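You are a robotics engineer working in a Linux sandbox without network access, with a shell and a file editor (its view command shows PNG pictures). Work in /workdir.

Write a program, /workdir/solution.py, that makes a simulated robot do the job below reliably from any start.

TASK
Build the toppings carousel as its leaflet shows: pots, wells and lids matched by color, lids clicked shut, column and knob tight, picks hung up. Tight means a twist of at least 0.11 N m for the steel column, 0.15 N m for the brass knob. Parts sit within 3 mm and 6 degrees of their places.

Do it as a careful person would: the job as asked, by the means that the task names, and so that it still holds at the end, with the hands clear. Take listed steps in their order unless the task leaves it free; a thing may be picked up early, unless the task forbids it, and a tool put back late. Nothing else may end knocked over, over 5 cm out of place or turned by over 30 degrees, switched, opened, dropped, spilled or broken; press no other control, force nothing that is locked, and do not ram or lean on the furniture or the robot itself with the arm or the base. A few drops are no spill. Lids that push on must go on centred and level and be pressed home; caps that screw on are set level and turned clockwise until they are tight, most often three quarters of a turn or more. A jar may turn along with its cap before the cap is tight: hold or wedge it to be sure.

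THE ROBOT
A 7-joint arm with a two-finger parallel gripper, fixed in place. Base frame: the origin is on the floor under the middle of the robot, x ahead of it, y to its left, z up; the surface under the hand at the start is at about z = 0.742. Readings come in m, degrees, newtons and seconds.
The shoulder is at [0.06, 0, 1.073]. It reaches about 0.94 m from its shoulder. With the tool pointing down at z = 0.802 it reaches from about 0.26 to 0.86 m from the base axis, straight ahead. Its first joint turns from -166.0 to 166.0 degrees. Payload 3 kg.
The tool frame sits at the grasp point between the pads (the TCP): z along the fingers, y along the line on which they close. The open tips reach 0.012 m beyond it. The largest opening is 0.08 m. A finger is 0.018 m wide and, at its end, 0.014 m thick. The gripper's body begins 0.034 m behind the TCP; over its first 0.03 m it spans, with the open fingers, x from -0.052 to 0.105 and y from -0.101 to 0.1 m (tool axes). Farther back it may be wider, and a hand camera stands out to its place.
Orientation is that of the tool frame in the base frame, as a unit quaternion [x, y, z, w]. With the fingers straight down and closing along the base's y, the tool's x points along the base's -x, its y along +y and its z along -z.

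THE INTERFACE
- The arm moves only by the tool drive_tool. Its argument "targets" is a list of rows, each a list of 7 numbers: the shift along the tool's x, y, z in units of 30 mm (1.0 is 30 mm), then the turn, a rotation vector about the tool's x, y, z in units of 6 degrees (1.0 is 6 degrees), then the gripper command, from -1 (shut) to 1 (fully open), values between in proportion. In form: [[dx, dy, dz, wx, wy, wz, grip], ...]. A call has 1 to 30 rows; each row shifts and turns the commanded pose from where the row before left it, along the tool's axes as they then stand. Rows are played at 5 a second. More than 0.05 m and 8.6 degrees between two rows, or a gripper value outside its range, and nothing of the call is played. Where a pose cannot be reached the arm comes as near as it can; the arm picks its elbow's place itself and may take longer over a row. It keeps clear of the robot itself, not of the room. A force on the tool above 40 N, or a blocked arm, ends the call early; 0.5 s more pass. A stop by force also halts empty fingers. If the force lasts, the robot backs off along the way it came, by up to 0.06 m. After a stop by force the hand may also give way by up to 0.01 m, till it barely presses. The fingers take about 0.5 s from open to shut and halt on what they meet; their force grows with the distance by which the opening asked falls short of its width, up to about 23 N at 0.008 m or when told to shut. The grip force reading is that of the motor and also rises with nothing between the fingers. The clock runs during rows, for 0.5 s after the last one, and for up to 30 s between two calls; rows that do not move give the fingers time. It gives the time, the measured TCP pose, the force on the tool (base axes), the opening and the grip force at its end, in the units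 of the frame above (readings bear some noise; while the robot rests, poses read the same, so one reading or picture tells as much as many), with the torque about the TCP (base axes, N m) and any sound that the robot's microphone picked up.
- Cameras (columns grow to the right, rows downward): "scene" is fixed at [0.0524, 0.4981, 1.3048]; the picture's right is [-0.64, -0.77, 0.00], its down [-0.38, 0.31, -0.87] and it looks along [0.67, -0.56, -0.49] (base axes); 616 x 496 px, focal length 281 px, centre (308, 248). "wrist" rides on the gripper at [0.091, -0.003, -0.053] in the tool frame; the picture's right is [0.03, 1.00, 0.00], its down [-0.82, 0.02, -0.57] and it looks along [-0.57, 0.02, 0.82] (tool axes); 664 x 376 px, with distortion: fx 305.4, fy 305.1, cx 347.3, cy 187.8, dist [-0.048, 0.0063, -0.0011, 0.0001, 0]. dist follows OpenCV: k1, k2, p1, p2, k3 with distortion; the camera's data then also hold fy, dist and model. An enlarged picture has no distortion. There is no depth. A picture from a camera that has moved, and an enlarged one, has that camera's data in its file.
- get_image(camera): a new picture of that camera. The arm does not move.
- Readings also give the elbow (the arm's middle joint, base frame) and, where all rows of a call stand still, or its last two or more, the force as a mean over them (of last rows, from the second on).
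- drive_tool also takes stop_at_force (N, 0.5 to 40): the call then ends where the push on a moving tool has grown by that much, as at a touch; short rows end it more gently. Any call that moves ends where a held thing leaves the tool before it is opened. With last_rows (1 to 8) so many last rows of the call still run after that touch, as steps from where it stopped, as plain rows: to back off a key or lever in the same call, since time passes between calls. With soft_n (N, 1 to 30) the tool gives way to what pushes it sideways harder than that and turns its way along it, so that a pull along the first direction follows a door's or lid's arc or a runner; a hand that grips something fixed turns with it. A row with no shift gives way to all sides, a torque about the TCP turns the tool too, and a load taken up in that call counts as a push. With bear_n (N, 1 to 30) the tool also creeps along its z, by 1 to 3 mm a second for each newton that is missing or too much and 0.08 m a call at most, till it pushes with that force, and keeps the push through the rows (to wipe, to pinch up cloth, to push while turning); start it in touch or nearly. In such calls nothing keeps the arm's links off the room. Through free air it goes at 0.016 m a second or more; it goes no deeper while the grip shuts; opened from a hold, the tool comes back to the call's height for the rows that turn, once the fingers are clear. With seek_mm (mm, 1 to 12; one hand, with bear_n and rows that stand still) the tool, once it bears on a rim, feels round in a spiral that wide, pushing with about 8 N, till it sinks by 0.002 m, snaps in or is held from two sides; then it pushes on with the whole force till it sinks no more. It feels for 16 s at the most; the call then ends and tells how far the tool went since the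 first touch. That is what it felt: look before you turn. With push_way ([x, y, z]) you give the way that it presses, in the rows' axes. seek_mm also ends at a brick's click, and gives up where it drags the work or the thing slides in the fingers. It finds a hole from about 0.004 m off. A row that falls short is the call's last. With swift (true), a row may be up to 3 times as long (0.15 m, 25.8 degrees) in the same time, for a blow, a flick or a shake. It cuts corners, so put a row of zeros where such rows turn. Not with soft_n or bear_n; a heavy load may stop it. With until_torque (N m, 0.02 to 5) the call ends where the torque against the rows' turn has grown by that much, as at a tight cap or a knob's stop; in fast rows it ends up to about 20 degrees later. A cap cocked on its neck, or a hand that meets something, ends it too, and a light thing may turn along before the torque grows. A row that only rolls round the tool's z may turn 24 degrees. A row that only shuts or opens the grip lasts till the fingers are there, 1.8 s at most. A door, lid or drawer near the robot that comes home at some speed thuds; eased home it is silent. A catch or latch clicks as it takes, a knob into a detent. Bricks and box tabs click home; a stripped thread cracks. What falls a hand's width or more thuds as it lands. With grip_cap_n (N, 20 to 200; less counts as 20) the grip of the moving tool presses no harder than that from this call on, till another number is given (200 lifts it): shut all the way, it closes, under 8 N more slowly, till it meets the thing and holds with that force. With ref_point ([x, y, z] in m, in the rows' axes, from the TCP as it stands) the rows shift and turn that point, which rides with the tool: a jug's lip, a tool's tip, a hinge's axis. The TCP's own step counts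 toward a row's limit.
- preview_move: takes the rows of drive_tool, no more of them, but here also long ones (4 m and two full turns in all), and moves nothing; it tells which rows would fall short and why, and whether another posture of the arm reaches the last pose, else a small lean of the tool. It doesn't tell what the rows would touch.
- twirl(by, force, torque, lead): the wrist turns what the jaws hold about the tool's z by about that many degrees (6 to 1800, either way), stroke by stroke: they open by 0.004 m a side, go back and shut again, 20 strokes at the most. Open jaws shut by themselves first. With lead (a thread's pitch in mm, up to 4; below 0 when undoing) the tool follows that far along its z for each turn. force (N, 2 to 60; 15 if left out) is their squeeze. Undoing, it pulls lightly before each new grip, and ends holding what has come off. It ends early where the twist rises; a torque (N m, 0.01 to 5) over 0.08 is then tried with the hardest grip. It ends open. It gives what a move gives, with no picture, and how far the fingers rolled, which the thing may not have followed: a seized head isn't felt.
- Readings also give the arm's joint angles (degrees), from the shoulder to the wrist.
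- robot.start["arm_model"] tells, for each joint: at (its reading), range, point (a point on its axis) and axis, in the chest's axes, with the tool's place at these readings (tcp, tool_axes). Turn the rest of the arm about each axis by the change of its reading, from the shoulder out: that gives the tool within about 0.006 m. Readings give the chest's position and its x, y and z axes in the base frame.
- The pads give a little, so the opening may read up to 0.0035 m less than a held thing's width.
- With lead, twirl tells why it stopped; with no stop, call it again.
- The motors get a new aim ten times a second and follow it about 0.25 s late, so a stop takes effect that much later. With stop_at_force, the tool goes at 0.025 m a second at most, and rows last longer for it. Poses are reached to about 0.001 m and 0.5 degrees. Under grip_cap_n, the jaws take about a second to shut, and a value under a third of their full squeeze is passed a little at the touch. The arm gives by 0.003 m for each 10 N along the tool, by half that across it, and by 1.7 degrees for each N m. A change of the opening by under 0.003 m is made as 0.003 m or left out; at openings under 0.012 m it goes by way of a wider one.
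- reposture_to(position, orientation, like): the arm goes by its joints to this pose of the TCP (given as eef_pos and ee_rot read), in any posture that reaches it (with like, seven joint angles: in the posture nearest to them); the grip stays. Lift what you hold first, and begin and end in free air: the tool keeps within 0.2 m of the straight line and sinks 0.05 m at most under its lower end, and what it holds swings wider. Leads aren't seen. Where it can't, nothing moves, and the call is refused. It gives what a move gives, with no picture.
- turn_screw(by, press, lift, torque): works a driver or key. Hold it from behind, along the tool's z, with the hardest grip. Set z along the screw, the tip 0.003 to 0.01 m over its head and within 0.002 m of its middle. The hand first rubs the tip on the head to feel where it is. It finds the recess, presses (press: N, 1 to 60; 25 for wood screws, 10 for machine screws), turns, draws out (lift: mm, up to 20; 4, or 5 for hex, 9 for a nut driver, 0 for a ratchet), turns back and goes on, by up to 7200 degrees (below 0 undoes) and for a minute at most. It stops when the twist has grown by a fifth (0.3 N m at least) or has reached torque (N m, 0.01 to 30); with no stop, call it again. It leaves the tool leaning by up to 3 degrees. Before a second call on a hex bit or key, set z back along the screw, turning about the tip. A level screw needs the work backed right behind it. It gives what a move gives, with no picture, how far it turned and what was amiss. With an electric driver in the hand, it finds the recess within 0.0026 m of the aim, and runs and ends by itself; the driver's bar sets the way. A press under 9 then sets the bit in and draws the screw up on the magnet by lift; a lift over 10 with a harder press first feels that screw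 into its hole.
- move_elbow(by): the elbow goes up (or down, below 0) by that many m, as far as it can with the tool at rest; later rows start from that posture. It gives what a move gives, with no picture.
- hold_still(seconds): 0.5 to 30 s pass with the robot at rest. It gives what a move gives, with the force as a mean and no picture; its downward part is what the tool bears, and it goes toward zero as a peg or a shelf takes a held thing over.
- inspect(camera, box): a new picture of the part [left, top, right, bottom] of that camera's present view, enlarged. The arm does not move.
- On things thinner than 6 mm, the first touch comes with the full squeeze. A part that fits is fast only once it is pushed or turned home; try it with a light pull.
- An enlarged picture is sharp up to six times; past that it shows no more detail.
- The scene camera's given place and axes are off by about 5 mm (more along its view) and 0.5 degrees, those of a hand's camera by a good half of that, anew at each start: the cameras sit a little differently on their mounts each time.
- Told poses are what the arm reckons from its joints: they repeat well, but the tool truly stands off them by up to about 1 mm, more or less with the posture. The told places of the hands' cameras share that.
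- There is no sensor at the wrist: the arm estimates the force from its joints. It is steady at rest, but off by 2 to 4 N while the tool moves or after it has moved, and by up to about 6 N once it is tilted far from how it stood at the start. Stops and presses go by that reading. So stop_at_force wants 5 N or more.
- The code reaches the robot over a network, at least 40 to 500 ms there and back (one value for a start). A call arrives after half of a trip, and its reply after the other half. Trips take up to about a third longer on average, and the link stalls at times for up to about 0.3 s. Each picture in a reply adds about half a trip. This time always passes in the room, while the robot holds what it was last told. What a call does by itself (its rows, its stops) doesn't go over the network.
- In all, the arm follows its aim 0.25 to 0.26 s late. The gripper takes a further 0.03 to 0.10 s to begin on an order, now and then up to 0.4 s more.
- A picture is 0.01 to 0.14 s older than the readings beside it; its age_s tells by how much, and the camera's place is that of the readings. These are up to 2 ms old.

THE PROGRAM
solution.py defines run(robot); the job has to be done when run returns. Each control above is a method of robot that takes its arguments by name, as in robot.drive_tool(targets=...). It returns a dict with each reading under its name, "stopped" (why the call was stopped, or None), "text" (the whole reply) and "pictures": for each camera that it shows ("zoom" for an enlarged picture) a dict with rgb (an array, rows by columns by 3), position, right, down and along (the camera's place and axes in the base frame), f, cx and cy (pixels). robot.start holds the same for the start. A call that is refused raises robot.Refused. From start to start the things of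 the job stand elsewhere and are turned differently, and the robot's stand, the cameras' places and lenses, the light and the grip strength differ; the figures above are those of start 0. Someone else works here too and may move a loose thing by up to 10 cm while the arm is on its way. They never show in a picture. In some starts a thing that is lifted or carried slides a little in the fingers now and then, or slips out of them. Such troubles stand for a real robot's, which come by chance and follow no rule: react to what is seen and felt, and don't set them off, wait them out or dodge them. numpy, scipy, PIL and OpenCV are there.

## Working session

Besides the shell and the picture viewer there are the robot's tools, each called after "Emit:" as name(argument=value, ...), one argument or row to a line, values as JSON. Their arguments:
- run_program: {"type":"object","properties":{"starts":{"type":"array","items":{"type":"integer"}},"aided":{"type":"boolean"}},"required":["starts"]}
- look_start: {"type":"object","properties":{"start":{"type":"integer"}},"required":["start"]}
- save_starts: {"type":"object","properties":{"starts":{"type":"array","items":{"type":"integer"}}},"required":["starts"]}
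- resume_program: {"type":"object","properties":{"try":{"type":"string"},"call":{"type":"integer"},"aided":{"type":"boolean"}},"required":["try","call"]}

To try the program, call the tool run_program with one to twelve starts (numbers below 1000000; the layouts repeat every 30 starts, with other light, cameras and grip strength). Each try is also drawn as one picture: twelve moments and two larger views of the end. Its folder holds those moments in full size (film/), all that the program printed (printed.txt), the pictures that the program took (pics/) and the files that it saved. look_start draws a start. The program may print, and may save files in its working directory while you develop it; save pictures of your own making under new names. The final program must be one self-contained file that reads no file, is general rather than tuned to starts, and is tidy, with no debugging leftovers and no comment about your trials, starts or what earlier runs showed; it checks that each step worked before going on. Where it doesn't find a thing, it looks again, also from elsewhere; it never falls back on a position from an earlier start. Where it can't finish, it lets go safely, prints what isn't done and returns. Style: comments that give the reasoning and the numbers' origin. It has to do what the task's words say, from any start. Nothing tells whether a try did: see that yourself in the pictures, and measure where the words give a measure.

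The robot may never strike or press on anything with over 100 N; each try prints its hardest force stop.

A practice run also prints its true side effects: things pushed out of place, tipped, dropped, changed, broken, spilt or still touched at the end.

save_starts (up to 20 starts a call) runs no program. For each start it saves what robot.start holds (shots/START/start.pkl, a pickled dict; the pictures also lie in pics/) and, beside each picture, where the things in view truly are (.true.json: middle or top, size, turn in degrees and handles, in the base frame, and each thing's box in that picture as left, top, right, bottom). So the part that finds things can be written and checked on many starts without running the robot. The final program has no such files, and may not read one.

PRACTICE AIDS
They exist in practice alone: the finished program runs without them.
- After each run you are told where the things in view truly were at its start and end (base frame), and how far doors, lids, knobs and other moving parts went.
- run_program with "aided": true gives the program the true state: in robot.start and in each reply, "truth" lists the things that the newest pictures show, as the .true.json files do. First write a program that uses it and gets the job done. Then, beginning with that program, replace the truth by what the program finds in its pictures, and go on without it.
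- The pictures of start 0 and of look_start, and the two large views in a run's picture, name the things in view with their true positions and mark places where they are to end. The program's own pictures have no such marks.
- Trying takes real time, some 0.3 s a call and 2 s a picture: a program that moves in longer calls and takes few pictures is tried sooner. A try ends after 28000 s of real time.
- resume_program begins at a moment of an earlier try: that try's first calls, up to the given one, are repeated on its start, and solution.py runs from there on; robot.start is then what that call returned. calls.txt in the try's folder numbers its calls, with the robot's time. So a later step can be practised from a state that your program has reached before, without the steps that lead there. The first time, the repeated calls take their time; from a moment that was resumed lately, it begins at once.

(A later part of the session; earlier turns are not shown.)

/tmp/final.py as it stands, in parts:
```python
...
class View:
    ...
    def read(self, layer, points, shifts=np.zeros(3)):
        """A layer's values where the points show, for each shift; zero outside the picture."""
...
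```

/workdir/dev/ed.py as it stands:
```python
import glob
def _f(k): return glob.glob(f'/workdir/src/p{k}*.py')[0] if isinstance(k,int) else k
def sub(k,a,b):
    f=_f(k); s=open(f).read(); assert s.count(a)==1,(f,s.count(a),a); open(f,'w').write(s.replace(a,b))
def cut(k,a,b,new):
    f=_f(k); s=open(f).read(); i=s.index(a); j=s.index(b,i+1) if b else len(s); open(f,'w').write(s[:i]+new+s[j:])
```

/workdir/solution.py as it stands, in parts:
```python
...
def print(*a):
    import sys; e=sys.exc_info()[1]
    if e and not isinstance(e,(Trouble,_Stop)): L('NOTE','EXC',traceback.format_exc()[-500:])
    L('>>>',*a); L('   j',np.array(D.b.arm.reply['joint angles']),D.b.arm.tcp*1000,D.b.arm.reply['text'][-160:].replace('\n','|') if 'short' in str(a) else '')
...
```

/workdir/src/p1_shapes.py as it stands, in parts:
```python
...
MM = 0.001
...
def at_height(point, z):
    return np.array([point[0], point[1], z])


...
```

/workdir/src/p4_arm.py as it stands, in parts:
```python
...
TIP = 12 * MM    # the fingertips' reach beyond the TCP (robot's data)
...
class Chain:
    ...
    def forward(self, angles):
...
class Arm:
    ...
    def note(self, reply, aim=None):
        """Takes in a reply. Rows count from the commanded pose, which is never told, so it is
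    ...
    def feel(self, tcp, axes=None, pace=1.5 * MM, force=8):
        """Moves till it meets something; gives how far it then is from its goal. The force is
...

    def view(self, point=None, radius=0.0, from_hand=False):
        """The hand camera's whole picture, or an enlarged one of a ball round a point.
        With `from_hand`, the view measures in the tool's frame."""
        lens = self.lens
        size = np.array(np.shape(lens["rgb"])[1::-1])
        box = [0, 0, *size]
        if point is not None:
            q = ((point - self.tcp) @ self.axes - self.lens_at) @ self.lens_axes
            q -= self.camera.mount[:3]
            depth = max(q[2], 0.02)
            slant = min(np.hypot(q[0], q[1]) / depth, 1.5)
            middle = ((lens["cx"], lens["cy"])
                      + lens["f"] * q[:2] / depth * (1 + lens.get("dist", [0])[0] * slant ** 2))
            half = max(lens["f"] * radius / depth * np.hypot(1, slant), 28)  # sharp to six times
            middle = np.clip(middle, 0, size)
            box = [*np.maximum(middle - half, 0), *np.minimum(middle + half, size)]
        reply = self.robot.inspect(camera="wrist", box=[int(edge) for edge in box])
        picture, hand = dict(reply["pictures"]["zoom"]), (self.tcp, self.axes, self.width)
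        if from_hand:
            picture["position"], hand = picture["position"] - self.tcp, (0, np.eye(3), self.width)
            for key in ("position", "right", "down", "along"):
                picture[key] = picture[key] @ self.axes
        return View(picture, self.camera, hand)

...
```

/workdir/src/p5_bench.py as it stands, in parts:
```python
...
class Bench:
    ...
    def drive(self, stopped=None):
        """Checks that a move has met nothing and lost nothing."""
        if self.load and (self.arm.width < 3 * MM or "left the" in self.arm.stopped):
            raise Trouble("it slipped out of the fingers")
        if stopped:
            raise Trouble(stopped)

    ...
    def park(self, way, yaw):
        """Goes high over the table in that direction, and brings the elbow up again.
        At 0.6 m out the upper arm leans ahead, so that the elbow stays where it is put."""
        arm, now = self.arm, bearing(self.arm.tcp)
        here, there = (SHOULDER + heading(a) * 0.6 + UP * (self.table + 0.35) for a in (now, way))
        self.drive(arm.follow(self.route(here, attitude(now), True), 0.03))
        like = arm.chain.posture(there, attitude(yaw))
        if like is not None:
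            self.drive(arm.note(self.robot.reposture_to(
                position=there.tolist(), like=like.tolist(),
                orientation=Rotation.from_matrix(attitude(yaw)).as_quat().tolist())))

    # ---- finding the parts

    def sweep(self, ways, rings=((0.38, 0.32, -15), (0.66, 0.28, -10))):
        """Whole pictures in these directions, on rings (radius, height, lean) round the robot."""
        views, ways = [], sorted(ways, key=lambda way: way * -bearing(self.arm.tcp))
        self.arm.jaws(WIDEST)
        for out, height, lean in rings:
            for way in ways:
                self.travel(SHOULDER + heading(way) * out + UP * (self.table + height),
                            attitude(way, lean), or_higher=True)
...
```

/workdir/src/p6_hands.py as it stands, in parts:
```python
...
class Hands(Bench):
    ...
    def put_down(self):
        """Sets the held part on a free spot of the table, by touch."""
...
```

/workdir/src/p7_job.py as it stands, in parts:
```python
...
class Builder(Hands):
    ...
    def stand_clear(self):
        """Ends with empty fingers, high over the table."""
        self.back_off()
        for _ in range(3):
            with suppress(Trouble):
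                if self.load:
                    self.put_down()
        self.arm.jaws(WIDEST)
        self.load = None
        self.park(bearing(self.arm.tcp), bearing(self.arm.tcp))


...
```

Emit:
resume_program(
  try="043_start6828",
  call=95,
)

```text
start 6828: the program ran to its end; ended at 197 s after 3 calls; force stops 0; side effects: carousel table is still touched; picture: runs/046_start6828/film.png
truly, at the start (base frame, m): carousel base middle [0.387, 0.265, 0.783], turned -154.0 degrees; brass ring middle [0.53, 0.133, 0.752], turned -65.0 degrees; bamboo turntable middle [0.484, 0.646, 0.763], turned 50.0 degrees; pick hanger middle [0.555, 0.462, 0.754], turned -44.0 degrees; red topping pot middle [0.303, 0.435, 0.772], turned 53.0 degrees; blue topping pot middle [0.188, 0.627, 0.772], turned -11.0 degrees; green topping pot middle [0.404, 0.511, 0.772], turned 52.0 degrees; yellow topping pot middle [0.297, 0.555, 0.772], turned -146.0 degrees; purple topping pot middle [0.249, 0.496, 0.772], turned -67.0 degrees; fruit pick middle [0.747, 0.434, 0.797], turned 85.0 degrees; fruit pick middle [0.776, 0.396, 0.797], turned 51.0 degrees; fruit pick middle [0.804, 0.359, 0.797], turned -144.0 degrees; steel column middle [0.664, 0.537, 0.804], turned 159.0 degrees; brass knob middle [0.487, 0.434, 0.759], turned -1.0 degrees; red pot lid middle [0.73, 0.208, 0.753], turned -155.0 degrees; blue pot lid middle [0.547, 0.192, 0.753], turned 33.0 degrees
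truly, at the end (base frame, m): carousel base middle [0.387, 0.265, 0.783], turned -154.0 degrees; brass ring middle [0.388, 0.266, 0.769], turned -56.0 degrees; bamboo turntable middle [0.526, 0.378, 1.085], turned 0.0 degrees; pick hanger middle [0.555, 0.462, 0.754], turned -44.0 degrees; red topping pot middle [0.303, 0.435, 0.772], turned 53.0 degrees; blue topping pot middle [0.188, 0.627, 0.772], turned -11.0 degrees; green topping pot middle [0.404, 0.511, 0.772], turned 52.0 degrees; yellow topping pot middle [0.297, 0.555, 0.772], turned -146.0 degrees; purple topping pot middle [0.249, 0.496, 0.772], turned -67.0 degrees; steel column middle [0.664, 0.537, 0.804], turned 159.0 degrees; brass knob middle [0.487, 0.434, 0.759], turned -1.0 degrees; blue pot lid middle [0.547, 0.192, 0.753], turned 33.0 degrees; yellow pot lid middle [0.55, 0.295, 0.753], turned -57.0 degrees; purple pot lid middle [0.509, 0.364, 0.753], turned -24.0 degrees; pick block middle [0.776, 0.396, 0.775], turned -53.0 degrees
now j [-79.5 -19.3 111.3 103.9  19.2  70.  -12.9] [ 526.6  378.1 1096. ] yaw 39 elbow [0.111, 0.1449, 1.3611] 
ok [-40.  -10.2  74.2 104.1  12.8  69.2 -55.6] j [-36.6  -8.3  71.8 104.1  10.6  69.  -54.3] [ 509.   373.9 1204.8] yaw 87 elbow [0.0909, 0.0749, 1.3889] 
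[  6.5   7.3 -56.2]
ok [ -0.5  -1.1  37.1 104.2   6.4  68.4 -98.3] j [  1.2  -1.2  35.3 104.4   6.5  68.1 -98.3] [ 520.1  365.7 1190.3] yaw -227 elbow [0.1199, 0.0489, 1.39] 
[  3.6   9.3 -56.1]
ok [  39.     8.1    0.   104.4    0.    67.6 -141. ] j [  37.     8.1    2.2  104.3   -0.4   67.6 -140.6] [ 526.4  378.4 1096.5] yaw -180 elbow [0.1591, 0.0789, 1.374] 
[ -0.   -0.1 -57. ]
```

```bash
cd /workdir && python3 - <<'E'
exec(open('/workdir/dev/ed.py').read())
cut(5,'''        if like is not None:
            self.drive(arm.note(self.robot.reposture_to(''','''
    # ---- finding the parts''','''        # A great change of posture may be refused. Then it is made in stages, or else left out.
        for stages in () if like is None else (1, 4):
            with suppress(self.robot.Refused):
                for angles in np.linspace(arm.joints, like, stages + 1)[1:]:
                    self.drive(arm.reposture(angles, there[2]))
                return
''')
sub(4,'''    def view(self, point=None''','''    def reposture(self, angles, lowest):
        """Goes by its joints to about these angles, with the TCP no lower than `lowest`."""
        tcp, axes, _, _ = self.chain.forward(angles)
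        return self.note(self.robot.reposture_to(
            position=at_height(tcp, max(tcp[2], lowest)).tolist(), like=angles.tolist(),
            orientation=Rotation.from_matrix(axes).as_quat().tolist()))

    def view(self, point=None''')
sub(7,'''            with suppress(Trouble):
                if self.load:
                    self.put_down()
''','''            with suppress(Trouble, self.robot.Refused):
                if self.load:
                    self.put_down()
        if self.load:  # with no free spot to be had, it is lowered onto whatever lies below
            self.arm.feel(at_height(self.arm.tcp, self.table + TIP), pace=5 * MM)
''')
E
grep -h "above\|over 40\|40 N\|exceed" runs/0[23]*/log.txt | head -3 | cut -c1-160; for f in $(grep -l "stopped in row.*\(above\|over\|limit\|passed\)" runs/0{25,26,30,31,32,38}*/log.txt); do echo $f; grep -B2 -A2 "stopped in row.*\(above\|over\|limit\|passed\)" $f | cut -c1-150| sed 's/  */ /g' | head -6; done 2>/dev/null | head -50;  grep -v "touch\|twirl\|repost" runs/032_start189/log.txt | grep " c[0-9]* .*[a-z]\{5\}" | cut -c1-160
```

```text
1007    c536   [ 712.7 -148.8  746.9] w27.9 F [0.7 0.4 1.2] stopped in row 1: the force on the tool passed its limit at 40 N (the   
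 440 NOTE T0.03
 540 NOTE T0.05
runs/025_start115/log.txt
 335 c181 [476.9 220.8 850.2] w5.6 F [-3.6 -2.8 18.8] 
 335 load column #39 sup 0.51 [-0.9 -0. 82.4] ax -0.0 err[-1. -0.4 26.3] tilt 1/0.4 yaw 121.0
 336 c183 [479.4 220.5 848.9] w5.6 F [ 0.4 -0.2 -0.4] stopped in row 1: the force on the tool passed its limit at 55 N (the 
 336 >>> Mishap: stopped in row 1: the force on the tool passed its limit at 55 N (the readings are from after the stop); the commanded pose is now th
 336 j [ -0.9 13.1 26.8 142.5 -13.2 26.2 -154.8] [479.4 220.5 848.9] 
 341 load column #40 SLID 14.4 sup 0.65 [ 0.3 0.2 96.6] ax -1.2 err[-3.1 0.1 10.7] tilt 2/1.5 yaw 118.0
runs/026_start114/log.txt
 253 sight column #26 sup 0.64 moved [-0.4 -0.7] d185 err[-1.2 0.8 -0. ] tilt 0/0.0 yaw 117.0
 256 sight column #27 sup 0.69 moved [-0.2 -0. ] d151 err[-1.4 0.8 -0. ] tilt 0/0.0 yaw 117.0
 261 c140 [763.7 48. 821.4] w18.6 F [-1.7 0.1 2. ] stopped in row 1: the force on the tool passed its limit at 40 N (the 
 264 take column #28 sup 0.75 [ 0.5 -0. 84.6] ax 0.0 sc 0.990
 264 way 13.2 (90, 5)
runs/030_start141/log.txt
 366 sight knob #42 sup 0.87 moved [0.4 0.3] d159 err[-0.4 0.2 0.2] tilt 0/0.0 yaw 35.0
 369 sight knob #43 sup 0.93 moved [-0.1 -0.1] d128 err[-0.6 0.1 0.2] tilt 0/0.0 yaw 35.0
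 372 c198 [770.9 165. 760.5] w23.1 F [ 1.2 -0.5 -0.2] stopped in row 1: the force on the tool passed its limit at 40 N (the 
 374 take knob #44 sup 0.86 [ 0.3 -0.1 14.5] ax 0.1 sc 0.991
 374 NOTE put-knob0
--
runs/030_start144/log.txt
 275 sight knob #32 sup 0.92 moved [-0.4 0.1] d152 err[-0.5 0.4 -0.6] tilt 0/0.0 yaw -67.0
 277 sight knob #33 sup 0.93 moved [-0.1 -0. ] d123 err[-0.6 0.4 -0.6] tilt 0/0.0 yaw -67.0
 280 c150 [764.2 185. 751.4] w24.1 F [-0.2 0. 3.6] stopped in row 1: the force on the tool passed its limit at 40 N (the 
 283 take knob #34 sup 0.95 [-0.1 0. 14.3] ax 0.1 sc 0.992
 283 NOTE put-knob0
runs/031_start162/log.txt
1264 NOTE T0.02
1336 c659 twirl [481.3 287.3 919.5] w38.1 F [-1.2 0.1 -1.4] the twist at the wrist rose to the torque asked for 1002.0
1341 c662 [480.9 287.3 919.7] w23.8 F [-1.3 0.4 -1.1] stopped in row 1: the force on the tool passed its limit at 40 N (the 
1345 NOTE T0.50
1349 NOTE T0.39
runs/032_start189/log.txt
1190 c621 twirl [543.9 82.8 906.7] w34.4 F [-1.8 0.5 -2.3] 1080.0
1256 c624 twirl [544.5 82.2 904.3] w34.4 F [-1.7 -0.2 -1.9] 1070.0
1262 c627 [544.6 82.6 904.9] w20.9 F [-0.8 0.7 -1.5] stopped in row 1: the force on the tool passed its limit at 40 N (the 
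1265 NOTE T-0.01
1269 NOTE T-0.03
1262    c627   [544.6  82.6 904.9] w20.9 F [-0.8  0.7 -1.5] stopped in row 1: the force on the tool passed its limit at 40 N (the   
```

```bash
cd /workdir && cat src/p*.py | grep -v '#DEV' > solution.py && python3 dev/lint.py solution.py && python3 -c "import solution" && wc -l solution.py && grep -n "def park" -A60 solution.py | head -140
```

```text
unused globals ['run']
unread attrs set()
long []
1981 solution.py
1117:    def park(self, way, yaw):
1118-        """Goes high over the table in that direction, and brings the elbow up again.
1119-        At 0.6 m out the upper arm leans ahead, so that the elbow stays where it is put."""
1120-        arm, now = self.arm, bearing(self.arm.tcp)
1121-        here, there = (SHOULDER + heading(a) * 0.6 + UP * (self.table + 0.35) for a in (now, way))
1122-        self.drive(arm.follow(self.route(here, attitude(now), True), 0.03))
1123-        like = arm.chain.posture(there, attitude(yaw))
1124-        # A great change of posture may be refused. Then it is made in stages, or else left out.
1125-        for stages in () if like is None else (1, 4):
1126-            with suppress(self.robot.Refused):
1127-                for angles in np.linspace(arm.joints, like, stages + 1)[1:]:
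1128-                    self.drive(arm.reposture(angles, there[2]))
1129-                return
1130-
1131-    # ---- finding the parts
1132-
1133-    def sweep(self, ways, rings=((0.38, 0.32, -15), (0.66, 0.28, -10))):
1134-        """Whole pictures in these directions, on rings (radius, height, lean) round the robot."""
1135-        views, ways = [], sorted(ways, key=lambda way: way * -bearing(self.arm.tcp))
1136-        self.arm.jaws(WIDEST)
1137-        for out, height, lean in rings:
1138-            for way in ways:
1139-                self.travel(SHOULDER + heading(way) * out + UP * (self.table + height),
1140-                            attitude(way, lean), or_higher=True)
1141-                views.append(self.arm.view())
1142-            ways.reverse()
1143-        return views
1144-
1145-    def calibrate(self, views):
1146-        """Finds the base in whole pictures. Views of it from all round then give the camera's
1147-        true seat, the table's height and the kit's size."""
1148-        arm = self.arm
1149-        colours = np.vstack([view.blurred[60:250:4, 150:500:4].reshape(-1, 3) for view in views])
1150-        tints = colours / colours[:, 1:2]
1151-        for reach in (1, 0.2, 0.1, 0.05):  # closes in on the commonest tint
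1152-            arm.camera.white = np.median(tints[abs(tints - arm.camera.white).max(1) < reach], 0)
1153-        sizes = [Body("base", UP * self.table, np.eye(3), scale)
1154-                 for scale in np.arange(0.88, 1.13, 0.03)]
1155-        offers = Survey(views, self.table).candidates("grey", sizes, OUT < 0.85, 8, 4 * MM)
1156-        for _, base in sorted(offers, key=lambda offer: -offer[0])[:3]:
1157-            close, arm.camera.mount = [], np.zeros(6)
1158-            for yaw, lean, distance in CALIBRATION_VIEWS:
1159-                self.face(base.middle, distance, yaw, lean)
1160-                close.append(arm.view(base.middle, 0.075))
1161-                if len(close) == 1:
1162-                    bodies = [replace(size, foot=base.foot) for size in sizes]
1163-                    base = fit(close, snap(close, bodies, grid(0.02, 0.002), 0.002)[0], size=0.05)
1164-                else:
1165-                    if len(close) == 2:  # one view can't tell near and small from far and large
1166-                        eye, ray = close[0].eye, base.foot - close[0].eye
1167-                        bodies = [replace(base, foot=eye + k * ray, scale=k * base.scale)
1168-                                  for k in np.arange(0.86, 1.15, 0.01)]
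1169-                        base = snap(close[1:], bodies, grid(0.008, 0.002), 0.002)[0]
1170-                    base = fit(close, base, shift=(8, 8, 8), size=0.05, mount=True,
1171-                               reaches=(9, 6, 4, 2.5, 1.2))
1172-                if close[-1].support(base) < 0.35:
1173-                    break
1174-            else:
1175-                for _ in range(2):
1176-                    base = fit(close + views, base, shift=(8, 8, 8), size=0.05, mount=True)
1177-                self.parts["base"], self.table, self.scale = base, base.foot[2], base.scale
```

```bash
cd /workdir && grep -n "def reposture" -B2 -A40 solution.py; grep -n "def stand_clear" -A45 solution.py
```

```text
952-        return self.stopped
953-
954:    def reposture(self, angles, lowest):
955-        """Goes by its joints to about these angles, with the TCP no lower than `lowest`."""
956-        tcp, axes, _, _ = self.chain.forward(angles)
957-        return self.note(self.robot.reposture_to(
958-            position=at_height(tcp, max(tcp[2], lowest)).tolist(), like=angles.tolist(),
959-            orientation=Rotation.from_matrix(axes).as_quat().tolist()))
960-
961-    def view(self, point=None, radius=0.0, from_hand=False):
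962-        """The hand camera's whole picture, or an enlarged one of a ball round a point.
963-        With `from_hand`, the view measures in the tool's frame."""
964-        lens = self.lens
965-        size = np.array(np.shape(lens["rgb"])[1::-1])
966-        box = [0, 0, *size]
967-        if point is not None:
968-            q = ((point - self.tcp) @ self.axes - self.lens_at) @ self.lens_axes
969-            q -= self.camera.mount[:3]
970-            depth = max(q[2], 0.02)
971-            slant = min(np.hypot(q[0], q[1]) / depth, 1.5)
972-            middle = ((lens["cx"], lens["cy"])
973-                      + lens["f"] * q[:2] / depth * (1 + lens.get("dist", [0])[0] * slant ** 2))
974-            half = max(lens["f"] * radius / depth * np.hypot(1, slant), 28)  # sharp to six times
975-            middle = np.clip(middle, 0, size)
976-            box = [*np.maximum(middle - half, 0), *np.minimum(middle + half, size)]
977-        reply = self.robot.inspect(camera="wrist", box=[int(edge) for edge in box])
978-        picture, hand = dict(reply["pictures"]["zoom"]), (self.tcp, self.axes, self.width)
979-        if from_hand:
980-            picture["position"], hand = picture["position"] - self.tcp, (0, np.eye(3), self.width)
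981-            for key in ("position", "right", "down", "along"):
982-                picture[key] = picture[key] @ self.axes
983-        return View(picture, self.camera, hand)
984-
985-    def facing(self, point, axes, distance):
986-        """The TCP's place from which the camera has the point in its middle."""
987-        return point - axes @ (self.lens_at + distance * self.lens_axes[:, 2])
988-
989-
990-# ---------------------------------------------------------------- moving and looking
991-
992-AMPLE = 2 * MM   # room round the hand that needs no bettering
993-SCANT = -3 * MM  # the least that may do, as the hand's boxes are rounded outwards
994-LOOSE = 8 * MM   # how much wider than a part the jaws open to let it go
1958:    def stand_clear(self):
1959-        """Ends with empty fingers, high over the table."""
1960-        self.back_off()
1961-        for _ in range(3):
1962-            with suppress(Trouble, self.robot.Refused):
1963-                if self.load:
1964-                    self.put_down()
1965-        if self.load:  # with no free spot to be had, it is lowered onto whatever lies below
1966-            self.arm.feel(at_height(self.arm.tcp, self.table + TIP), pace=5 * MM)
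1967-        self.arm.jaws(WIDEST)
1968-        self.load = None
1969-        self.park(bearing(self.arm.tcp), bearing(self.arm.tcp))
1970-
1971-
1972-def run(robot):
1973-    """Builds the carousel, takes the hand away and tells what, if anything, is not done."""
1974-    builder = Builder(robot)
1975-    for stage in (builder.build, builder.stand_clear):
1976-        try:
1977-            stage()
1978-        except Exception as trouble:  # whatever ends the work, the hand still has to let go
1979-            print(f"Stopped: {trouble}.")
1980-    undone = builder.left + builder.doubts
1981-    print(f"Not done: {', '.join(undone)}." if undone else "The carousel is built.")
```

```bash
cd /workdir && mkdir -p old/v7 && cp src/p*.py solution.py old/v7/ && python3 -c "print([(n,n%30) for n in [6828,13818,14108,15219,16330,17441,18552,19663,20774,21885,22996,24109]])"
```

```text
[(6828, 18), (13818, 18), (14108, 8), (15219, 9), (16330, 10), (17441, 11), (18552, 12), (19663, 13), (20774, 14), (21885, 15), (22996, 16), (24109, 19)]
```

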